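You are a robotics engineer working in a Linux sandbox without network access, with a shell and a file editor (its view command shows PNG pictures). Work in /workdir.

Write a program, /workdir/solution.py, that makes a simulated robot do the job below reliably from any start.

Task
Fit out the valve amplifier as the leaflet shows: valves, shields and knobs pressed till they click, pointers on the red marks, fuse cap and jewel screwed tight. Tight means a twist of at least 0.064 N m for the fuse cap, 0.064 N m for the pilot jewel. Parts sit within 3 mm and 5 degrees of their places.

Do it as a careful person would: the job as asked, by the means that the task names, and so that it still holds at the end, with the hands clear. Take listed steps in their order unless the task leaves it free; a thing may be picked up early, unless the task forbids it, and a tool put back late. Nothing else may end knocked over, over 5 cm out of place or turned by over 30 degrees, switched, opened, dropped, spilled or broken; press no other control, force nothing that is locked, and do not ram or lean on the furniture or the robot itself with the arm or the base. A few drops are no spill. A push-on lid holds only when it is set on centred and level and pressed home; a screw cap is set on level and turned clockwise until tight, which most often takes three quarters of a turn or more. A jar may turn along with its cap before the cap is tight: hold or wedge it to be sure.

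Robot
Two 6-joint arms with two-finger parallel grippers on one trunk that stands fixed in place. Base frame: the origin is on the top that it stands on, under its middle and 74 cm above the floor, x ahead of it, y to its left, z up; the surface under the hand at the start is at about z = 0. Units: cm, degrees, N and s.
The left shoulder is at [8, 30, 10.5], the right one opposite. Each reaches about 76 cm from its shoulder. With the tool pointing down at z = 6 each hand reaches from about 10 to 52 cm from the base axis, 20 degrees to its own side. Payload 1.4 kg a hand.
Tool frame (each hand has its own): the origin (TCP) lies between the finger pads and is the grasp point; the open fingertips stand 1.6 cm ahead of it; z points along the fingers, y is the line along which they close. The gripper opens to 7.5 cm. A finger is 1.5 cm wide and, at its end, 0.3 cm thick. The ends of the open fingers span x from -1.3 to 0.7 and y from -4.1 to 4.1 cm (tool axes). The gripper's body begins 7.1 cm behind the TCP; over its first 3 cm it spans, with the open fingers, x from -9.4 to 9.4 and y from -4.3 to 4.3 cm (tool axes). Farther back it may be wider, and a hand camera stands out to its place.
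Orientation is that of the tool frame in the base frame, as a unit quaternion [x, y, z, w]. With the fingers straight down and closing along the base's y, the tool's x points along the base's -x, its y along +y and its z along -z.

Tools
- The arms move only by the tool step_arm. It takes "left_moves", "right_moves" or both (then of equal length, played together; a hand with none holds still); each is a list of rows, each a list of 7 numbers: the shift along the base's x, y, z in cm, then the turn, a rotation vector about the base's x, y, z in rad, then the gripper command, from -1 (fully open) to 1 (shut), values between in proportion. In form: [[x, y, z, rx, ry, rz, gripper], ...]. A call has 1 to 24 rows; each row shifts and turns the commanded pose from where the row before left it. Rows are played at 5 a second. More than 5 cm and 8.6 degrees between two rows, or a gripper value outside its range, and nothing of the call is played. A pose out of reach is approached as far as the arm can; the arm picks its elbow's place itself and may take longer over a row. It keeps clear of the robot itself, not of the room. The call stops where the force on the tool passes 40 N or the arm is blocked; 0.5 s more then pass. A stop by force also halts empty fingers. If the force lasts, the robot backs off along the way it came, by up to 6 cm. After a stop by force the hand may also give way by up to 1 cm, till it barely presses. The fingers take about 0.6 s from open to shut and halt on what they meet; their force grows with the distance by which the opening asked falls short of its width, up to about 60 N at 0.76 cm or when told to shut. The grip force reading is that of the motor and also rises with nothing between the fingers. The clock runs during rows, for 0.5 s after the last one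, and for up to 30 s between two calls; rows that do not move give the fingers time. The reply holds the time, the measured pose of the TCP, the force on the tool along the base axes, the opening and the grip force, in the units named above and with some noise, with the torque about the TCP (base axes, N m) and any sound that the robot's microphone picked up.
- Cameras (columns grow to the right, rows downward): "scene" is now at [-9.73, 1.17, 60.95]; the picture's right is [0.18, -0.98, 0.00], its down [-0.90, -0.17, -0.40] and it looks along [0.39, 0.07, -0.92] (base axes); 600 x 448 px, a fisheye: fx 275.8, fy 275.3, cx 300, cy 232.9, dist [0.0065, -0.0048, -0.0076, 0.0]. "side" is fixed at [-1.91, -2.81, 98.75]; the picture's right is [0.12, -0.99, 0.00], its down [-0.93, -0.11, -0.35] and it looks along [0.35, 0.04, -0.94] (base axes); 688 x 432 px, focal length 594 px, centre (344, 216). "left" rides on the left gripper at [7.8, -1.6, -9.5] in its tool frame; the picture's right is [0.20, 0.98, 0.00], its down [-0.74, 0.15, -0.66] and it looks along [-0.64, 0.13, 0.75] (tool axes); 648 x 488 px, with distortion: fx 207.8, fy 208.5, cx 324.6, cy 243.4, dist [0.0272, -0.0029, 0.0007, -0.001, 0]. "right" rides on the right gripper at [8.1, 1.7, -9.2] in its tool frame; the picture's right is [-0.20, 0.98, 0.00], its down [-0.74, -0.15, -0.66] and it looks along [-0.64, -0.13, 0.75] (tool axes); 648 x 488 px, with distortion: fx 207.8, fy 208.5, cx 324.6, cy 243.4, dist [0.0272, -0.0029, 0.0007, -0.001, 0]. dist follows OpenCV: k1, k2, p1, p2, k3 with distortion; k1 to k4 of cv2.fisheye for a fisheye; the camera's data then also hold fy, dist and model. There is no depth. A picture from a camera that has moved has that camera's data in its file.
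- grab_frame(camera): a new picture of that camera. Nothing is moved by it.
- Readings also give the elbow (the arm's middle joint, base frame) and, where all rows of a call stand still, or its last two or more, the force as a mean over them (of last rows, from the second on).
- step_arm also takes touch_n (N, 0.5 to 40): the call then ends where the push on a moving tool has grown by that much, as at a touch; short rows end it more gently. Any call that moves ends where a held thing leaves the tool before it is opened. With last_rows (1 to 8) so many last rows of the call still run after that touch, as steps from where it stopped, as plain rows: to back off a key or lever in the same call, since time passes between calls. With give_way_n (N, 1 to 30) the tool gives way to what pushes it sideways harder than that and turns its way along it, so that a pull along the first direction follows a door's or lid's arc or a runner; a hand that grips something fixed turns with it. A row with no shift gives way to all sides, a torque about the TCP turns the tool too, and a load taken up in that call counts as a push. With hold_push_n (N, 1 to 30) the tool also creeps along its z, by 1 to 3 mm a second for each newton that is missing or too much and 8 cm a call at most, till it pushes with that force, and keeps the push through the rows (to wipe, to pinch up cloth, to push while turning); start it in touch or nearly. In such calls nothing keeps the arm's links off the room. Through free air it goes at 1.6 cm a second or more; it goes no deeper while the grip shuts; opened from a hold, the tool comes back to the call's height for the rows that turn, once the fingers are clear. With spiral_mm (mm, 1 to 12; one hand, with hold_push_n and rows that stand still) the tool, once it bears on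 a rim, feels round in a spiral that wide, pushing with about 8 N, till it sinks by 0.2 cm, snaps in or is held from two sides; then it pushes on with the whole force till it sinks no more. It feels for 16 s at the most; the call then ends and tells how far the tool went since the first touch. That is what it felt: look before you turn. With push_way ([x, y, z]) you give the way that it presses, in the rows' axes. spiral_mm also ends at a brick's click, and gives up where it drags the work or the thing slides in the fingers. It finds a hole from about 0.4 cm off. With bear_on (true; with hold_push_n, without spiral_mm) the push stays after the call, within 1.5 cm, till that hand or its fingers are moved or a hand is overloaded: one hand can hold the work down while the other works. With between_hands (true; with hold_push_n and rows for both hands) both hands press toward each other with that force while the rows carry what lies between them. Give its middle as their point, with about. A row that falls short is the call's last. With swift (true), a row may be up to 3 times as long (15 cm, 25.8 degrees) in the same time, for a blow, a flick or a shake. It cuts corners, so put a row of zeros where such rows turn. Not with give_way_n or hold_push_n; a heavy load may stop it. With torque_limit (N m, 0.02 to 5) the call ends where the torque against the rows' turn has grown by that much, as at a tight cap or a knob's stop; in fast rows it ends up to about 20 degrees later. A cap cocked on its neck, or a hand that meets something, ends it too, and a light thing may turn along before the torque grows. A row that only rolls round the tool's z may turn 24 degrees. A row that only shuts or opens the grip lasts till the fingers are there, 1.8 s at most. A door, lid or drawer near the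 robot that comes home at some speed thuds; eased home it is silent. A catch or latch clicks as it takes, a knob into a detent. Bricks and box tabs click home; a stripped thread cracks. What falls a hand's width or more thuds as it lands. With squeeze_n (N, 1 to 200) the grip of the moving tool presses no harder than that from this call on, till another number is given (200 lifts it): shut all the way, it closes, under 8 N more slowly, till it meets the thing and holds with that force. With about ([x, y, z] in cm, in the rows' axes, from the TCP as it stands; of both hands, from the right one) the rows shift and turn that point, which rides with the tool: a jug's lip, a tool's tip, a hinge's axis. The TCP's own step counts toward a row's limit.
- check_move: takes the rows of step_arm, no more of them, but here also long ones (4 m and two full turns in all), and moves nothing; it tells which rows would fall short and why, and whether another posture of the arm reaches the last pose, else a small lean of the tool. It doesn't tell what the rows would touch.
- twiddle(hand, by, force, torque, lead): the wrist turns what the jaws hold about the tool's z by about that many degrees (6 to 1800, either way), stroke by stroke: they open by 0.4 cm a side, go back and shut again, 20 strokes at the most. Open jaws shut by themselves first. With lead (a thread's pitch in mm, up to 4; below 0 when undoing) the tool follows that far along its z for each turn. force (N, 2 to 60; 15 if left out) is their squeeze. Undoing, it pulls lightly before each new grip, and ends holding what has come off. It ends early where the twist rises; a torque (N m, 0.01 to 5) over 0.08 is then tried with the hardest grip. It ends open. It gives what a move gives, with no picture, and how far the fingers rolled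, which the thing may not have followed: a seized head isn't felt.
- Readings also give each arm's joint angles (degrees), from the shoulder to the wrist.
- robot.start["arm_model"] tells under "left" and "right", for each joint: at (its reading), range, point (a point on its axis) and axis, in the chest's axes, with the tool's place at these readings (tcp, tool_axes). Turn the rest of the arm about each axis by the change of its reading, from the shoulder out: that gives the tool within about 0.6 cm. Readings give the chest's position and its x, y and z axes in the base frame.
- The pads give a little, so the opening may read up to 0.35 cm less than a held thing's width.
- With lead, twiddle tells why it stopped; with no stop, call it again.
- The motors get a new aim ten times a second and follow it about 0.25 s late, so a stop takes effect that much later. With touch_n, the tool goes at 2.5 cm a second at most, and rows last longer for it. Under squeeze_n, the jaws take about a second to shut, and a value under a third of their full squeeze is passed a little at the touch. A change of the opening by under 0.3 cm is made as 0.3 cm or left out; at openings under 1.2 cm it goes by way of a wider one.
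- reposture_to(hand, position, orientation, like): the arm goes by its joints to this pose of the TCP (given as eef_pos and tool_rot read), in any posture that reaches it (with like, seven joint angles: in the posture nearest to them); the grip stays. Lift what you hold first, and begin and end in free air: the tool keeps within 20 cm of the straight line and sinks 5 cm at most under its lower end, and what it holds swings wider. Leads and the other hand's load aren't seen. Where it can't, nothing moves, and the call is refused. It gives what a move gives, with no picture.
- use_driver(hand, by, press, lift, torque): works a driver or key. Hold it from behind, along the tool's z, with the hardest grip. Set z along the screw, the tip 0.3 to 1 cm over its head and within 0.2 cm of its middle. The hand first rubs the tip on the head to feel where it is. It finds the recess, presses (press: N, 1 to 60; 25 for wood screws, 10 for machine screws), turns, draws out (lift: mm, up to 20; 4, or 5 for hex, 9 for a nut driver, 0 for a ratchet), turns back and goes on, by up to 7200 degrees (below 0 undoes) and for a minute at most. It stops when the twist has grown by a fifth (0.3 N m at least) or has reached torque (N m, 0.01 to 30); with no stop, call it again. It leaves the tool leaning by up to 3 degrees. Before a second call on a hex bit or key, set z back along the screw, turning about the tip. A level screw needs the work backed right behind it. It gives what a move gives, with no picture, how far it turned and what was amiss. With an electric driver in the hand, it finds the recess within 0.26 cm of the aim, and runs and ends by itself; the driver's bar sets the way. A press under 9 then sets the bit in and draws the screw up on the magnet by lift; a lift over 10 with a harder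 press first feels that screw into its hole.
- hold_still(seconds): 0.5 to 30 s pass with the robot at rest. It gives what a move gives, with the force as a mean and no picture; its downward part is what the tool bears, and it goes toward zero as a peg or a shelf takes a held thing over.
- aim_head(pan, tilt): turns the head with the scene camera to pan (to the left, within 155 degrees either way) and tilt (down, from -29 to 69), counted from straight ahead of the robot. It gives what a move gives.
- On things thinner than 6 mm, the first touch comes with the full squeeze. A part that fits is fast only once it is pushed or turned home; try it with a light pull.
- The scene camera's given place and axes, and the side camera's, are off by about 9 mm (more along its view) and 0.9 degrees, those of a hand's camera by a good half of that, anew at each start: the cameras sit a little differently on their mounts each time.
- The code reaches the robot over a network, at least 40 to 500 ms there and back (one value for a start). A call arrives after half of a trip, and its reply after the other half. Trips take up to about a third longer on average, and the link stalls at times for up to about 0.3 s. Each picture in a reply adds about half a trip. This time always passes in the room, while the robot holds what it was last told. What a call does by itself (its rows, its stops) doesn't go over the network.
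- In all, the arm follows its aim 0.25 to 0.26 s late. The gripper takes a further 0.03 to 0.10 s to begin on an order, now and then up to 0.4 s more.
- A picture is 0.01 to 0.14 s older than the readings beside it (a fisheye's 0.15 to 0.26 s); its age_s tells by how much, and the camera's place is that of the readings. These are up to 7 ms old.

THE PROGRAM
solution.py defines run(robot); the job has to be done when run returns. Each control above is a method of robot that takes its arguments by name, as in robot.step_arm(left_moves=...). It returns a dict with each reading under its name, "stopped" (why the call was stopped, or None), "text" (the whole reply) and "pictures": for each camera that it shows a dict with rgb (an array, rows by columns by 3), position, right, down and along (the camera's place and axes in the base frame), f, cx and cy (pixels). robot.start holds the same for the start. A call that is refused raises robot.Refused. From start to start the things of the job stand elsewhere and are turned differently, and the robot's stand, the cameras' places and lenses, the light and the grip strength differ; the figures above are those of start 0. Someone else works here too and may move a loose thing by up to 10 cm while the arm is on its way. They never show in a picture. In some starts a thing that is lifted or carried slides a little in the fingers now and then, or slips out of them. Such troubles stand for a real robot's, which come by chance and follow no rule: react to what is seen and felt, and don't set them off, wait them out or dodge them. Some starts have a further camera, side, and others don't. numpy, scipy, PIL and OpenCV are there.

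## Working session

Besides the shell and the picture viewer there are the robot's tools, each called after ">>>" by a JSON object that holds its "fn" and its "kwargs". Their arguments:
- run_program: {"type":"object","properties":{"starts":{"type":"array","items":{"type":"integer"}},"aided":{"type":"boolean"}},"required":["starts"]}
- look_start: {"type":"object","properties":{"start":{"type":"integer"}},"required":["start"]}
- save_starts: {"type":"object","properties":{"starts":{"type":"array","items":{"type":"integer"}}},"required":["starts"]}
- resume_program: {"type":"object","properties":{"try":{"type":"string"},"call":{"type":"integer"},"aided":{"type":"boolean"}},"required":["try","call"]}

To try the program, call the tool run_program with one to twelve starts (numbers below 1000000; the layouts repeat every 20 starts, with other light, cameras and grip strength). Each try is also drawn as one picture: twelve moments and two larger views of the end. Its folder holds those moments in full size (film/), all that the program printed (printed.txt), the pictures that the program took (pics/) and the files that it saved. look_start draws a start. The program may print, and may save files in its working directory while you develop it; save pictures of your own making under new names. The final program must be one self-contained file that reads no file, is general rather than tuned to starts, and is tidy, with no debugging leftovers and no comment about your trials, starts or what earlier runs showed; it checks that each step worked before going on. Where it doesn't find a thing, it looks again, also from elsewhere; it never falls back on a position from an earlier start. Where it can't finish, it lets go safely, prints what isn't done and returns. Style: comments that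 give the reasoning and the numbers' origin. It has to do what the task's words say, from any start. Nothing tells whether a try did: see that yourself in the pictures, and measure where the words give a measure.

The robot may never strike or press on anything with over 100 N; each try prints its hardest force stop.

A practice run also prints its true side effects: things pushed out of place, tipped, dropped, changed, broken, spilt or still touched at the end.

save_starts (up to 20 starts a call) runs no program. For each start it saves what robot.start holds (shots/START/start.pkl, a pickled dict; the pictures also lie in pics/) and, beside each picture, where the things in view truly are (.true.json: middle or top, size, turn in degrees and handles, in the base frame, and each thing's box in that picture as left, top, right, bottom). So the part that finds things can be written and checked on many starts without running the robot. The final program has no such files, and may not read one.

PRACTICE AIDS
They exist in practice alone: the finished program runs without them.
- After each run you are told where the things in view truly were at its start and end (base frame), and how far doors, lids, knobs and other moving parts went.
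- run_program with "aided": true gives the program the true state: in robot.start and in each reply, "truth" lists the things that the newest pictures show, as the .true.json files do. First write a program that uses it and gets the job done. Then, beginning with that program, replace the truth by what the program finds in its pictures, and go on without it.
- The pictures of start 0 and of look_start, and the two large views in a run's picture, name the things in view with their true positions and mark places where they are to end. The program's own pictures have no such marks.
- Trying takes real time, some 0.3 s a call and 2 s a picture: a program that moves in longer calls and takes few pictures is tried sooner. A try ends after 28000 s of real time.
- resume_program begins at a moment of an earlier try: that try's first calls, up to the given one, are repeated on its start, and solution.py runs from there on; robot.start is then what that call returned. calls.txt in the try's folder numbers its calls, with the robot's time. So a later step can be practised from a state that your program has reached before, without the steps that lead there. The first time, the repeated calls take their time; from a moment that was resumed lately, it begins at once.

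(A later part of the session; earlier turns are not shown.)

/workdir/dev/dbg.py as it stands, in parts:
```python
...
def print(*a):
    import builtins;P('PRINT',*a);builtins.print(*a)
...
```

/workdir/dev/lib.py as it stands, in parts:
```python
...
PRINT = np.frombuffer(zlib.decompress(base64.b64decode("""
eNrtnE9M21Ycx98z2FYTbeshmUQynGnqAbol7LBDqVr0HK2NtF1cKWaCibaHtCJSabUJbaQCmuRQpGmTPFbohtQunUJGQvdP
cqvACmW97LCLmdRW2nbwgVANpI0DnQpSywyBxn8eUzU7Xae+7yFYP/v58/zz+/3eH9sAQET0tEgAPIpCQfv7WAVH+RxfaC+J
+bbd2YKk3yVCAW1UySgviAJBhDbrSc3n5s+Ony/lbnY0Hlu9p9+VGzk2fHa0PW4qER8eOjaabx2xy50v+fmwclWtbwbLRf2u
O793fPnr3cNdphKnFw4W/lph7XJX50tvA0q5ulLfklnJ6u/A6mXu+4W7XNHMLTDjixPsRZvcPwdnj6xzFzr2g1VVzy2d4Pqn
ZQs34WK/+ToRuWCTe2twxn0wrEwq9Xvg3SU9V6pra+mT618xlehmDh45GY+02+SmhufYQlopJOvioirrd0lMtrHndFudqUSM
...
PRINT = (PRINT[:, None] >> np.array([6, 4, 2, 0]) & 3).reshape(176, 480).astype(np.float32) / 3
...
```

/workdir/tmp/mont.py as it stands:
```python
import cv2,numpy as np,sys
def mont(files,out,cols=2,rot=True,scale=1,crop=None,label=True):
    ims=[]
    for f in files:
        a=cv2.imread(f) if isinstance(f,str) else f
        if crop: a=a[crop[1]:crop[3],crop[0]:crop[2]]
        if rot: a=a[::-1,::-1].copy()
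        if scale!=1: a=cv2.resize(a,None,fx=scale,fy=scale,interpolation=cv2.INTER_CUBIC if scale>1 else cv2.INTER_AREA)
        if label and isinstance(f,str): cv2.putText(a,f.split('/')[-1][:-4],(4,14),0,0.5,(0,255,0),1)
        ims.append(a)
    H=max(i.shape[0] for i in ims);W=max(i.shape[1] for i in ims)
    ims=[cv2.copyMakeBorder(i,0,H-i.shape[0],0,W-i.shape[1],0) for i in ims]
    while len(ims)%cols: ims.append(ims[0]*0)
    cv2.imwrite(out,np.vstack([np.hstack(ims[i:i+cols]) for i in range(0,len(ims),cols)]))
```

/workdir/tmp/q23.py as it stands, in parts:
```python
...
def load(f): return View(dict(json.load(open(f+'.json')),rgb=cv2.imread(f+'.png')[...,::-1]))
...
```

```bash
cd /workdir; cat > tmp/lg.sh <<'EOF'
#!/bin/bash
# compact log from the 2nd shield on
awk -v pat="$2" 'index($0,pat){f=1} f' /workdir/runs/$1/out.txt | grep -E "==|survey|grasp|set_down|PRINT|sight|has left|left the tool" | sed -E 's/pointer knob \[[^]]*\] [0-9.]+;? ?//g; s/ +/ /g; s/moved \[[^]]*\] tilt 0.0//' | cut -c1-${4:-230} | head -${3:-40}
EOF
chmod +x tmp/lg.sh; tmp/lg.sh 017_start17 "== valve shield (-0.4, 0.0)" 34; echo; tmp/lg.sh 017_start0 "== valve shield (-0.4, 0.0)" 36
```

```text
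 392 == valve shield (-0.4, 0.0) call 190 cpu 41
 392 grasp right 35 -5 [ 1.48 -33.85 -5.4 ]
 403 sight 193 marks [0] score 0.72 at [ 1.63 -33.95 -5.55]  yaw -4.5 | err [ 0.12 -0.05 -0.11] tilt 0 yaw 0.0
 410 sight 197 marks [0] score 0.72 at [ 1.89 -33.91 -5.64]  yaw -4.5 | err [ 0.38 -0.01 -0.2 ] tilt 0 yaw 0.0
 418 grasped True 200 2.92
 465 == valve shield (-0.4, -5.8) call 225 cpu 47
 491 survey 236 [5, 12, 8, 0, 0] FALLEN180 [-7.9 23.6] 0.44; ~shield [ 2.7 24.7] 0.42
 533 survey 242 [5, 12, 10] 
 556 survey 252 [5, 12, 11, 0, 0] shield [ 2.8 24.6] 0.45; ~FALLEN171 [-7.9 23.8] 0.43
 556 grasp left 40 -7 [ 2.76 24.61 -5.4 ]
 590 sight 254 marks [0] score 0.33 at [ 3.58 24.23 -5.44]  yaw -7.1 | err [ 3.98 18.43 -5.39] tilt 0 yaw -24.0
 595 sight 257 marks [0] score 0.28 at [ 4.05 24.26 -5.41]  yaw -7.1 | err [ 4.45 18.46 -5.37] tilt 0 yaw -24.0
 612 survey 265 [5, 12, 13] 
 612 grasped False 265 7.5
 636 survey 275 [5, 12, 11, 0, 0] ~shield [ 2.8 24.5] 0.44; FALLEN176 [-7.9 23.8] 0.44
 679 survey 281 [5, 12, 8] 
 704 survey 291 [5, 12, 8, 0, 0] ~shield [ 2.8 24.6] 0.44; ~FALLEN176 [-7.9 23.9] 0.43
 753 survey 301 [0, 6, 5, 0, 0] FALLEN-80 [ -0.8 -25.8] 0.66; ~FALLEN-76 [ -0.8 -26.1] 0.46; ~FALLEN92 [ 10.7 -33. ] 0.43
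 753 grasp right -10 -80 SPARE 0 [ -0.83 -25.79 -5.4 ]
 787 sight 303 marks [0] score 0.69 at [ -0.85 -25.54 -5.51]  yaw -78.7 | err [-0.06 0.26 1.34] tilt 90 yaw 101.0
 795 sight 307 marks [0] score 0.66 at [ -0.84 -25.59 -5.55]  yaw -78.4 | err [-0.05 0.21 1.3 ] tilt 90 yaw 101.0
 802 grasped True 310 2.88
 802 set_down 310 [-6.5 12.5 0. ] 57
 827 grasp right 40 67 [-6.5 12.5 0. ]
 833 sight 320 marks [8] score 0.79 at [-6.14 12.49 0. ]  yaw 66.8 | err [-0.04 -0.01 0.05] tilt 0 yaw -110.0
 836 sight 322 marks [11] score 0.83 at [-6.17 12.47 0.02]  yaw 66.8 | err [-0.06 -0.03 0.06] tilt 0 yaw -110.0
 844 grasped True 325 2.94
 897 == pointer knob (-5.3, 5.8) call 352 cpu 611
 897 grasp right 25 32 [ -5.64 -21.24 -5.4 ]
 903 sight 354 marks [5] score 0.7 at [ -5.7 -21.17 -5.42]  yaw 34.0 | err [-0.05 0.05 -0. ] tilt 0 yaw 35.0
 907 sight 356 marks [0] score 0.66 at [ -5.7 -21.05 -5.45]  yaw 34.5 | err [-0.04 0.16 -0.03] tilt 0 yaw 35.0
 913 grasped True 359 0.86
 970 == pointer knob (-5.3, 0.0) call 391 cpu 616
 970 grasp right 20 -48 [ -5.69 -27.5 -5.4 ]

 366 == valve shield (-0.4, 0.0) call 186 cpu 42
 392 survey 198 [5, 12, 15, 0, 0] shield [ 2.8 24.7] 0.43; FALLEN180 [-7.9 23.9] 0.43
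 392 grasp left 35 -5 [ 2.81 24.66 -5.4 ]
 425 sight 200 marks [0] score 0.36 at [ 3.55 24.27 -5.45]  yaw -5.3 | err [ 3.94 18.48 -5.41] tilt 0 yaw 19.0
 432 sight 204 marks [0] score 0.22 at [ 3.69 24.66 -5.48]  yaw -5.3 | err [ 4.09 18.87 -5.44] tilt 0 yaw 19.0
 447 survey 212 [5, 12, 14] 
 447 grasped False 212 7.5
 471 survey 222 [5, 12, 12, 0, 0] ~shield [ 2.8 24.6] 0.43
 518 survey 232 [0, 7, 8, 0, 0] ~FALLEN139 [ -2.9 -26.5] 0.59; FALLEN92 [ 10.6 -32.9] 0.44; ~
 559 survey 238 [0, 5, 6] 
 581 survey 248 [5, 11, 9, 0, 0] ~shield [ 2.8 24.6] 0.46
 631 survey 258 [0, 5, 6, 0, 0] ~FALLEN139 [ -3. -26.5] 0.56; ~~FALLEN92 [ 10.5 -32.9] 0.43; FALLEN0 [ -1.3 -21.6] 0.43; ~
 631 grasp right -15 0 SPARE 0 [ -1.27 -21.55 -6.52]
 664 sight 260 marks [5] score 0.62 at [ -1.4 -22.2 -6.59]  yaw 4.8 | err [ 0.82 -0.06 -0.64] tilt 71 yaw -3.0
 670 sight 263 marks [4] score 0.48 at [ -1.31 -22.06 -6.58]  yaw 4.6 | err [ 0.91 0.08 -0.63] tilt 71 yaw -3.0
 676 grasped True 266 2.88
 676 set_down 266 [-6.5 9.5 0. ] 55
 699 grasp right 35 65 [-6.5 9.5 0. ]
 705 sight 276 marks [16] score 0.18 at [-6.05 10.5 -0.04]  yaw 64.8 | err [1.77 3.24 0.01] tilt 180 yaw 74.0
 722 survey 284 [0, 8, 7] shield [ 13.8 -18.6] 0.46; ~~
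 722 grasped False 284 7.48
 739 survey 290 [0, 9, 10] 
 761 survey 300 [5, 12, 12, 0, 0] ~shield [ 2.8 24.4] 0.44; FALLEN180 [-7.9 23.7] 0.42
 804 survey 306 [5, 12, 12] 
 827 survey 316 [5, 12, 14, 0, 0] ~shield [ 2.8 24.5] 0.45
 878 survey 326 [0, 8, 9, 0, 0] ~FALLEN139 [ -3. -26.5] 0.58; ~~~FALLEN92 [ 10.5 -32.8] 0.43; ~FALLEN-87 [ 9.1 -24.1] 0.42
 920 survey 332 [0, 9, 11] ~
 943 survey 342 [5, 12, 12, 0, 0] ~shield [ 2.9 24.5] 0.45
 993 survey 352 [0, 9, 10, 0, 0] ~FALLEN139 [ -3. -26.5] 0.58; ~~FALLEN92 [ 9.2 -24.1] 0.44; ~FALLEN92 [ 10.5 -32.8] 0.43; ~~
 1043 survey 362 [5, 12, 12, 0, 0] ~shield [ 2.8 24.5] 0.43
 1092 survey 372 [0, 9, 11, 0, 0] ~FALLEN139 [ -2.9 -26.5] 0.60; ~FALLEN92 [ 10.6 -32.9] 0.44; ~~FALLEN92 [ 9.2 -24.1] 0.44; ~~
 1092 PRINT Setback: no valve shield is in sight.
 1092 == valve shield (-0.4, 0.0) call 375 cpu 1309
 1143 survey 385 [5, 12, 12, 0, 0] shield [ 2.8 24.5] 0.42
 1143 grasp left 35 -6 [ 2.77 24.53 -5.4 ]
 1177 sight 387 marks [0] score 0.32 at [ 3.49 24.05 -5.49]  yaw -5.6 | err [ 3.89 18.26 -5.44] tilt 0 yaw 19.0
```

```bash
cd /workdir && tmp/lg.sh 017_start17 "== pointer knob (-5.3, 0.0)" 22 330; cd tmp; cat > q29.py <<'EOF'
from rl import *
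T={};F={};S={}
for d in sorted(glob.glob('/workdir/runs/01[347]_start*')):
    log=pickle.load(open(d+'/log.pkl','rb'))
    for e in [l for l in log if l['what']=='survey'][:2 if '017' in d else 9]:
        for name,f,s,kept in e['finds']:
            ok=any(t[0]==name and np.linalg.norm(t[1][:2]-f[:2,3])<1 for t in e['truth'])
            other=any(np.linalg.norm(t[1][:2]-f[:2,3])<2.5 for t in e['truth'])
            (T if ok else F).setdefault(name,[]).append(s if ok or not other else 0)
    for e in log:
        if e['what']=='sight' and e['truth'] and np.linalg.norm(e['found'][:3,3]-e['truth'][0])<1.2: S.setdefault(e['kind'],[]).append(e['score'])
for k in T: print(k,len(T[k]),'true',np.sort(T[k])[:4],'false (bare)',np.sort(F[k])[-3:],'sight',np.sort(S[k])[:4])
EOF
python3 q29.py
```

```text
 970 == pointer knob (-5.3, 0.0) call 391 cpu 616
 970 grasp right 20 -48 [ -5.69 -27.5 -5.4 ]
 979 sight 394 marks [0] score 0.69 at [ -5.62 -27.52 -5.42]  yaw -48.7 | err [ 0.1 -0.07 -0. ] tilt 0 yaw -50.0
 984 sight 397 marks [0] score 0.64 at [ -5.58 -27.45 -5.47]  yaw -49.6 | err [ 0.14 -0. -0.05] tilt 0 yaw -50.0
 991 grasped True 400 0.86
 1028 == pointer knob (-5.3, -5.8) call 422 cpu 621
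 1028 grasp right 15 16 [ -5.64 -33.69 -5.4 ]
 1037 sight 425 marks [0] score 0.71 at [ -5.6 -33.73 -5.39]  yaw 15.0 | err [ 0.08 -0.18 0.03] tilt 0 yaw 15.0
 1040 sight 427 marks [0] score 0.72 at [ -5.6 -33.64 -5.42]  yaw 15.0 | err [ 0.08 -0.09 0. ] tilt 0 yaw 15.0
 1047 grasped True 430 0.9
 1078 ! 448 step_arm ['stopped in row 5 (right hand): the held thing left the tool; the commanded pose is now the measured one']
 1079 PRINT Setback: the right arm was stopped: stopped in row 5 (right hand): the held thing left the tool; the commanded pose is now the measured one.
 1082 == pointer knob (-5.3, -5.8) call 453 cpu 625
 1082 grasp right 25 0 [-5.3 -5.8 0.28]
 1084 sight 455 marks [30] score 0.79 at [-5.31 -5.78 0.3 ]  yaw -0.9 | err [-0.01 0.02 0.02] tilt 0 yaw 0.0
 1087 sight 457 marks [29] score 0.8 at [-5.28 -5.79 0.25]  yaw -0.5 | err [ 0.02 0.01 -0.03] tilt 0 yaw 0.0
 1094 grasped True 460 0.88
 1143 PRINT All parts are fitted.
rectifier valve 56 true [0.29 0.3  0.31 0.31] false (bare) [0.34 0.34 0.34] sight [0.6  0.65 0.67 0.7 ]
fuse cap 47 true [0.22 0.27 0.27 0.28] false (bare) [0.41 0.41 0.42] sight [0.69 0.69 0.7  0.73]
power valve 90 true [0.26 0.26 0.27 0.28] false (bare) [0.36 0.38 0.4 ] sight [0.56 0.57 0.57 0.58]
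pilot jewel 40 true [0.46 0.58 0.62 0.62] false (bare) [0.58 0.59 0.59] sight [0.57 0.57 0.57 0.58]
fuse 38 true [0.45 0.48 0.49 0.49] false (bare) [0.4  0.41 0.41] sight [0.37 0.4  0.42 0.47]
valve shield 109 true [0.29 0.3  0.33 0.35] false (bare) [0.43 0.45 0.45] sight [0.35 0.48 0.48 0.52]
pointer knob 111 true [0.62 0.63 0.64 0.65] false (bare) [0.44 0.45 0.47] sight [0.51 0.54 0.56 0.59]
preamp valve 99 true [0.38 0.44 0.44 0.58] false (bare) [0.37 0.38 0.4 ] sight [0.36 0.39 0.4  0.43]
```

```bash
cd /workdir && awk '/grasped True 430/{f=1} f' runs/017_start17/out.txt | cut -c1-250 | head -48; grep -l "left the tool" runs/01*_start*/out.txt
```

```text
 1047  grasped True 430 0.9
 1056     settle x1 [-0.08 -0.02 -0.02] lead [ 0.35  0.72 -0.2   0.23  0.58  0.34]
 1056    measure 435 marks [24, 31] score [0.79 0.46 0.   0.   0.  ] at [-5.33 -5.82  2.54] moved [ 0.02 -0.    0.06] tilt 0.4 yaw -0.3 | err [-0.03  0.08  0.06] tilt 0 yaw 0.0
 1061     settle x1 [-0.02 -0.    0.05] lead [ 0.35  0.72 -0.2   0.23  0.58  0.34]
 1061    measure 438 marks [25, 29] score [0.77 0.42 0.   0.   0.  ] at [-5.34 -5.81  1.65] moved [-0.01  0.   -0.  ] tilt 0.2 yaw -0.2 | err [-0.04 -0.01  0.07] tilt 0 yaw 0.0
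 1067     press 8 [-5.39 -5.78  0.31] [ 2.4  0.2 10.7] 0.9 0
 1069     press 11 [-5.4  -5.79  0.27] [ 2.3  2.6 15. ] 0.9 0
 1070     press 14 [-5.45 -5.81  0.24] [ 0.2 -0.7 17.2] 0.9 0
 1071     press 17 [-5.5  -5.8   0.19] [ 0.3 -1.5 19.2] 0.9 0
 1072    ! 445 step_arm ['heard: snap']
 1072     press 20 [-5.58 -5.89 -0.01] [ 1.3 -0.3 21.4] 0.9 1
 1074     press 0 [-5.33 -5.78  0.26] [ 0.2 -1.   4.4] 0.9 1
 1078    ! 448 step_arm ['stopped in row 5 (right hand): the held thing left the tool; the commanded pose is now the measured one']
 1079 PRINT Setback: the right arm was stopped: stopped in row 5 (right hand): the held thing left the tool; the commanded pose is now the measured one.
 1079  recover 449 [(array([ 5.56, 12.24,  9.33]), 1.47), (array([-5.64, -5.97,  4.29]), 1.81)]
 1079    truth left [('pointer knob', array([-5.2 ,  5.8 ,  0.28]), 0, 0), ('pointer knob', array([-5.3 , -0.  ,  0.28]), 0, 0), ('pointer knob', array([-5.3 , -5.8 ,  0.28]), 0, 0)]
 1079    truth right [('pointer knob', array([-5.2 ,  5.8 ,  0.28]), 0, 0), ('pointer knob', array([-5.3 , -0.  ,  0.28]), 0, 0), ('pointer knob', array([-5.3 , -5.8 ,  0.28]), 0, 0)]
 1079    truth scene [('pointer knob', array([-5.2 ,  5.8 ,  0.28]), 0, 0), ('pointer knob', array([-5.3 , -0.  ,  0.28]), 0, 0), ('pointer knob', array([-5.3 , -5.8 ,  0.28]), 0, 0)]
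 1082 == pointer knob (-5.3, -5.8) call 453 cpu 625
 1082  grasp right 25 0  [-5.3  -5.8   0.28]
 1084    sight 455 marks [30] score 0.79 at [-5.31 -5.78  0.3 ] moved [-0.01  0.02  0.02] tilt 0.0 yaw -0.9 | err [-0.01  0.02  0.02] tilt 0 yaw 0.0
 1087     settle x1 [0.04 0.04 0.13] lead [ 0.35  0.72 -0.2   0.23  0.58  0.34]
 1087    sight 457 marks [29] score 0.8 at [-5.28 -5.79  0.25] moved [ 0.04 -0.01 -0.04] tilt 0.0 yaw -0.5 | err [ 0.02  0.01 -0.03] tilt 0 yaw 0.0
 1094  grasped True 460 0.88
 1095    ! 461 step_arm ['heard: pop']
 1100     settle x1 [0.1  0.1  0.11] lead [ 0.35  0.72 -0.2   0.23  0.58  0.34]
 1100    measure 465 marks [21, 30] score [0.76 0.53 0.   0.   0.  ] at [-5.25 -5.67  2.7 ] moved [-0.02  0.02  0.06] tilt 1.2 yaw 0.0 | err [-0.05  0.03  0.02] tilt 1 yaw 0.0
 1110     settle x3 [ 0.05 -0.01 -0.05] lead [ 0.25  0.51  0.47 -0.3   0.52  0.37]
 1110    measure 470 marks [20, 28] score [0.76 0.5  0.   0.   0.  ] at [-5.27 -5.86  1.57] moved [-0.   -0.01  0.  ] tilt 0.1 yaw -0.3 | err [-0.07  0.05 -0.01] tilt 0 yaw 0.0
 1117    ! 473 step_arm ['the right tool went since the first touch: [-0.01, 0.03, -0.79]', 'stopped in row 1 (right hand): it sank and bears again, or is held from two sides; the commanded pose is now the measured one']
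 1120     press 8 [-5.38 -5.78  0.28] [ 1.4  1.9 11.8] 0.86 0
 1122     press 11 [-5.42 -5.79  0.23] [ 1.5  2.2 14.5] 0.86 0
 1123     press 14 [-5.42 -5.87  0.18] [ 0.8  2.1 16. ] 0.86 0
 1124     press 17 [-5.57 -5.86  0.12] [ 0.2  0.9 20. ] 0.86 0
 1126    ! 480 step_arm ['heard: snap']
 1126     press 20 [-5.74 -5.97 -0.13] [ 0.3 -1.3 21.6] 0.86 1
 1127     press 0 [-5.32 -5.77  0.25] [-2.5 -2.6  3.4] 0.86 1
 1131    check 485 marks [20, 27] score 0.7 at [-5.3  -5.79  0.3 ] moved [-0.    0.01  0.02] tilt 0.0 yaw -0.3 | err [-0.01  0.02  0.02] tilt 0 yaw 0.0
 1131  recover 485 [(array([ 8.38,  5.24, 12.31]), 1.47), (array([-5.84, -5.95,  4.8 ]), 1.76)]
 1131    truth left 
 1131    truth right 
 1131    truth scene 
 1143 PRINT All parts are fitted.
 1143 END 491 cpu 629
runs/017_start17/out.txt
```

```bash
cd /workdir; ls; wc -l dev/*.py
```

```text
dev
dev_013
dev_014
pics
runs
shots
solution.py
start0
tmp
    64 dev/base0.py
     6 dev/build.py
   125 dev/dbg.py
    22 dev/geo.py
  1718 dev/lib.py
   214 dev/p1_core.py
   242 dev/p2_panel.py
   332 dev/p3_parts.py
   339 dev/p4_motion.py
   569 dev/p5_job.py
    13 dev/s1.py
    44 dev/s2.py
    20 dev/s3.py
    71 dev/s4.py
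   180 dev/s5.py
    29 dev/s6.py
    51 dev/x1.py
     1 dev/x2.py
    19 dev/x3.py
    17 dev/x4.py
  4076 total
```

```bash
cd /workdir; cat dev/p1_core.py
```

```text
import base64
import contextlib
import dataclasses
import functools
import itertools
import re
import zlib

import cv2
import numpy as np
from scipy.spatial.transform import Rotation

# ---------------------------------------------------------------------------------------------
# Poses are 4 x 4 matrices, lengths are in cm. The chassis frame has its origin in the middle of
# the panel, x toward the transformers, y to the left and z up.
# ---------------------------------------------------------------------------------------------

UP = np.array([0.0, 0.0, 1.0])
PANEL_HEIGHT = 6.52                  # over the table; the chassis stands on the job board
TABLE_Z, MAT_Z, RACK_Z = -PANEL_HEIGHT, -5.4, -3.7  # table, board's mat and racks' top, from the panel


class Failed(Exception):
    """A step didn't work; the text tells what is amiss."""


def unit(v):
    return v / (np.linalg.norm(v, axis=-1, keepdims=True) + 1e-12)


def turn(vector):
    return cv2.Rodrigues(np.asarray(vector, float))[0]


def turn_of(rotation):
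    return Rotation.from_matrix(rotation[:3, :3]).as_rotvec()


def yaw(degrees):
    return turn(UP * np.radians(degrees))


def wrap(degrees):
    return (degrees + 180) % 360 - 180


def pose(place, rotation=np.eye(3)):
    result = np.eye(4)
    result[:3, :3], result[:3, 3] = rotation, place
    return result


def inverse(frame):
    return pose(-frame[:3, 3] @ frame[:3, :3], frame[:3, :3].T)


def carry(frame, points):
    return np.asarray(points, float) @ frame[:3, :3].T + frame[:3, 3]


def nudged(frame, step):
    """The frame shifted by step[:3] and turned about its own origin by step[3:], in outer axes."""
    return pose(frame[:3, 3] + step[:3], turn(step[3:]) @ frame[:3, :3])


def step_between(first, second):
    return np.r_[second[:3, 3] - first[:3, 3], turn_of(second[:3, :3] @ first[:3, :3].T)]


def raised(frame, height):
    return pose(frame[:3, 3] + UP * height, frame[:3, :3])


def pointing(tilt, heading):
    """Tool axes with the fingers `tilt` degrees off straight down, toward `heading`, jaws level."""
    return yaw(heading) @ turn([0, -np.radians(tilt), 0]) @ np.diag([-1.0, 1.0, -1.0])


class Arm:
    """Kinematics from robot.start["arm_model"], in degrees. Its third joint is a dummy."""

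    JOINTS = [0, 1, 3, 4, 5, 6]

    def __init__(self, start, side):
        model, chest = start["arm_model"][side], np.array(start["chest position"])
        self.at = np.array(model["at"])[self.JOINTS]
        self.low, self.high = np.array(model["range"])[self.JOINTS].T
        self.points = np.array(model["point"])[self.JOINTS] + chest
        self.axes = unit(np.array(model["axis"])[self.JOINTS])
        axes = Rotation.from_matrix(np.array(model["tool_axes"]).T).as_matrix()
        self.tool = pose(np.array(model["tcp"]) + chest, axes)
        self.foot = self.points[0]

    def chain(self, joints):
        """The tool's pose, and a point on each joint's axis with its direction."""
        frame, points, axes = np.eye(4), [], []
        for point, axis, angle in zip(self.points, self.axes, np.radians(joints - self.at)):
            points.append(frame[:3, :3] @ point + frame[:3, 3])
            axes.append(frame[:3, :3] @ axis)
            rotation = turn(axis * angle)
            frame = frame @ pose(point - rotation @ point, rotation)
        return frame @ self.tool, np.array(points), np.array(axes)

    def forward(self, joints):
        return self.chain(joints)[0]

    def jacobian(self, joints, at):
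        """Shift (cm) of the point `at` and turn (rad), for one radian of each joint."""
        _, points, axes = self.chain(joints)
        return np.vstack([np.cross(axes, at - points).T, axes.T])

    def solve(self, goal, joints):
        """Joint angles for a pose, or None. A radian counts as 20 cm, about the hand's length."""
        weight = np.array([1, 1, 1, 20, 20, 20.0])
        joints = np.array(joints, float)
        for _ in range(25):
            frame, points, axes = self.chain(joints)
            error = step_between(frame, goal) * weight
            if np.abs(error).max() < 2e-3:
                return joints
            slope = np.vstack([np.cross(axes, frame[:3, 3] - points).T, axes.T * 20])
            change = np.linalg.solve(slope.T @ slope + 0.02 * np.eye(6), slope.T @ error)
            joints += np.degrees(change) * min(1, 0.5 / np.abs(change).max())
        return None

    def room(self, joints):
        """Degrees to the nearest joint limit; the stretched elbow (at about 15) counts as one."""
        if joints is None:
            return -90.0
        return min((joints - self.low).min(), (self.high - joints).min(), joints[2] - 22)

    def weight_torques(self, joints):
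        """Rough torque (N m) of the links' weight on each joint: it only shapes the sag."""
        frame, points, axes = self.chain(joints)
        middles = [(points[1] + points[2]) / 2, (points[2] + points[3]) / 2,
                   frame[:3, 3] - 11 * frame[:3, 2]]
        newtons = [15, 10, 12]
        return np.array([sum(newtons[k] * np.cross(middles[k] - points[j], -UP) @ axes[j] / 100
                             for k in range(max(min(j, 3) - 1, 0), 3)) for j in range(6)])


class View:
    """A picture with its lens. The camera (x right, y down) is said to be at `given` in the base
    frame; `frame` is where it truly is in the chassis frame, once that is known."""

    def __init__(self, picture):
        self.rgb = np.asarray(picture["rgb"], np.float32)
        self.focal = np.array([picture["f"], picture.get("fy", picture["f"])], float)
        self.centre = np.array([picture["cx"], picture["cy"]], float)
        self.dist = np.array(picture.get("dist", np.zeros(5)), float)
        self.fisheye = picture.get("model") == "fisheye"
        axes = np.array([picture["right"], picture["down"], picture["along"]], float).T
        self.given = pose(picture["position"], Rotation.from_matrix(axes).as_matrix())
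        self.frame = self.given
        self.marks = 0  # how many marks of the panel's print placed this view
        self.fingers = []  # tool pose and opening of each hand that may hide things
        self.fields = {}

    def pixels(self, points, frame=None):
        frame = self.frame if frame is None else frame
        local = (np.asarray(points, float) - frame[:3, 3]) @ frame[:3, :3]
        if self.fisheye:
            radius = np.hypot(local[..., 0], local[..., 1]) + 1e-9
            angle = np.arctan2(radius, local[..., 2])
            bent = angle * np.polyval(np.r_[self.dist[::-1], 1], angle ** 2)
            return local[..., :2] * (bent / radius)[..., None] * self.focal + self.centre
        k1, k2, p1, p2, k3 = self.dist
        depth = np.maximum(local[..., 2], 1e-3)
        x, y = local[..., 0] / depth, local[..., 1] / depth
        r2 = np.minimum(x * x + y * y, 5)  # beyond the picture's corners the polynomial folds back
        gain = 1 + r2 * (k1 + r2 * (k2 + r2 * k3))
        bent = np.stack([x * gain + 2 * p1 * x * y + p2 * (r2 + 2 * x * x),
                         y * gain + p1 * (r2 + 2 * y * y) + 2 * p2 * x * y], -1)
        return bent * self.focal + self.centre

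    def pixel_slopes(self, points, frame):
        """Pixels, and how they move with a small step (see nudged) of the camera."""
        pixels = self.pixels(points, frame)
        moved = [self.pixels(points, nudged(frame, step)) for step in 1e-5 * np.eye(6)]
        return pixels, (np.stack(moved, -1) - pixels[..., None]) / 1e-5

    def inside(self, pixels, margin=2):
        size = np.array(self.rgb.shape[1::-1]) - 1
        return ((pixels > margin) & (pixels < size - margin)).all(-1)

    def sample(self, pixels, image=None, how=cv2.INTER_CUBIC):
        """The picture (or an image of its size) at an array of pixels with two leading axes."""
        where = np.clip(pixels, -10, 5000).astype(np.float32)
        image = self.rgb if image is None else image
        return cv2.remap(image, where, None, how, borderMode=cv2.BORDER_REPLICATE)

    def edge_field(self, blur):
        """Toward the brighter side at each pixel, in the colour that changes most there.

        The length is near 1 on a clear edge and near 0 where only grain (about 3 grey levels)
        changes the picture, so that a glare counts no more than any other edge.
        """
        if blur not in self.fields:
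            smooth = cv2.GaussianBlur(self.rgb, (0, 0), blur)
            slopes = np.stack(np.gradient(smooth, axis=(1, 0)), -1)
            strongest = (slopes ** 2).sum(-1).argmax(-1)
            slope = np.take_along_axis(slopes, strongest[..., None, None], 2)[:, :, 0]
            floor = (1.6 + 0.018 * smooth.mean(-1, keepdims=True)) / (blur + 0.3)
            self.fields[blur] = slope / np.sqrt((slope ** 2).sum(-1, keepdims=True) + floor ** 2)
        return self.fields[blur]


def level_grid(x_range, y_range, z, per_cm):
    """Points of a level plane as a map seen from the robot: rows toward -x, columns toward -y."""
    xs = x_range[1] - (np.arange(round((x_range[1] - x_range[0]) * per_cm)) + 0.5) / per_cm
    ys = y_range[1] - (np.arange(round((y_range[1] - y_range[0]) * per_cm)) + 0.5) / per_cm
    return np.stack(np.broadcast_arrays(xs[:, None], ys[None, :], z), -1)
```

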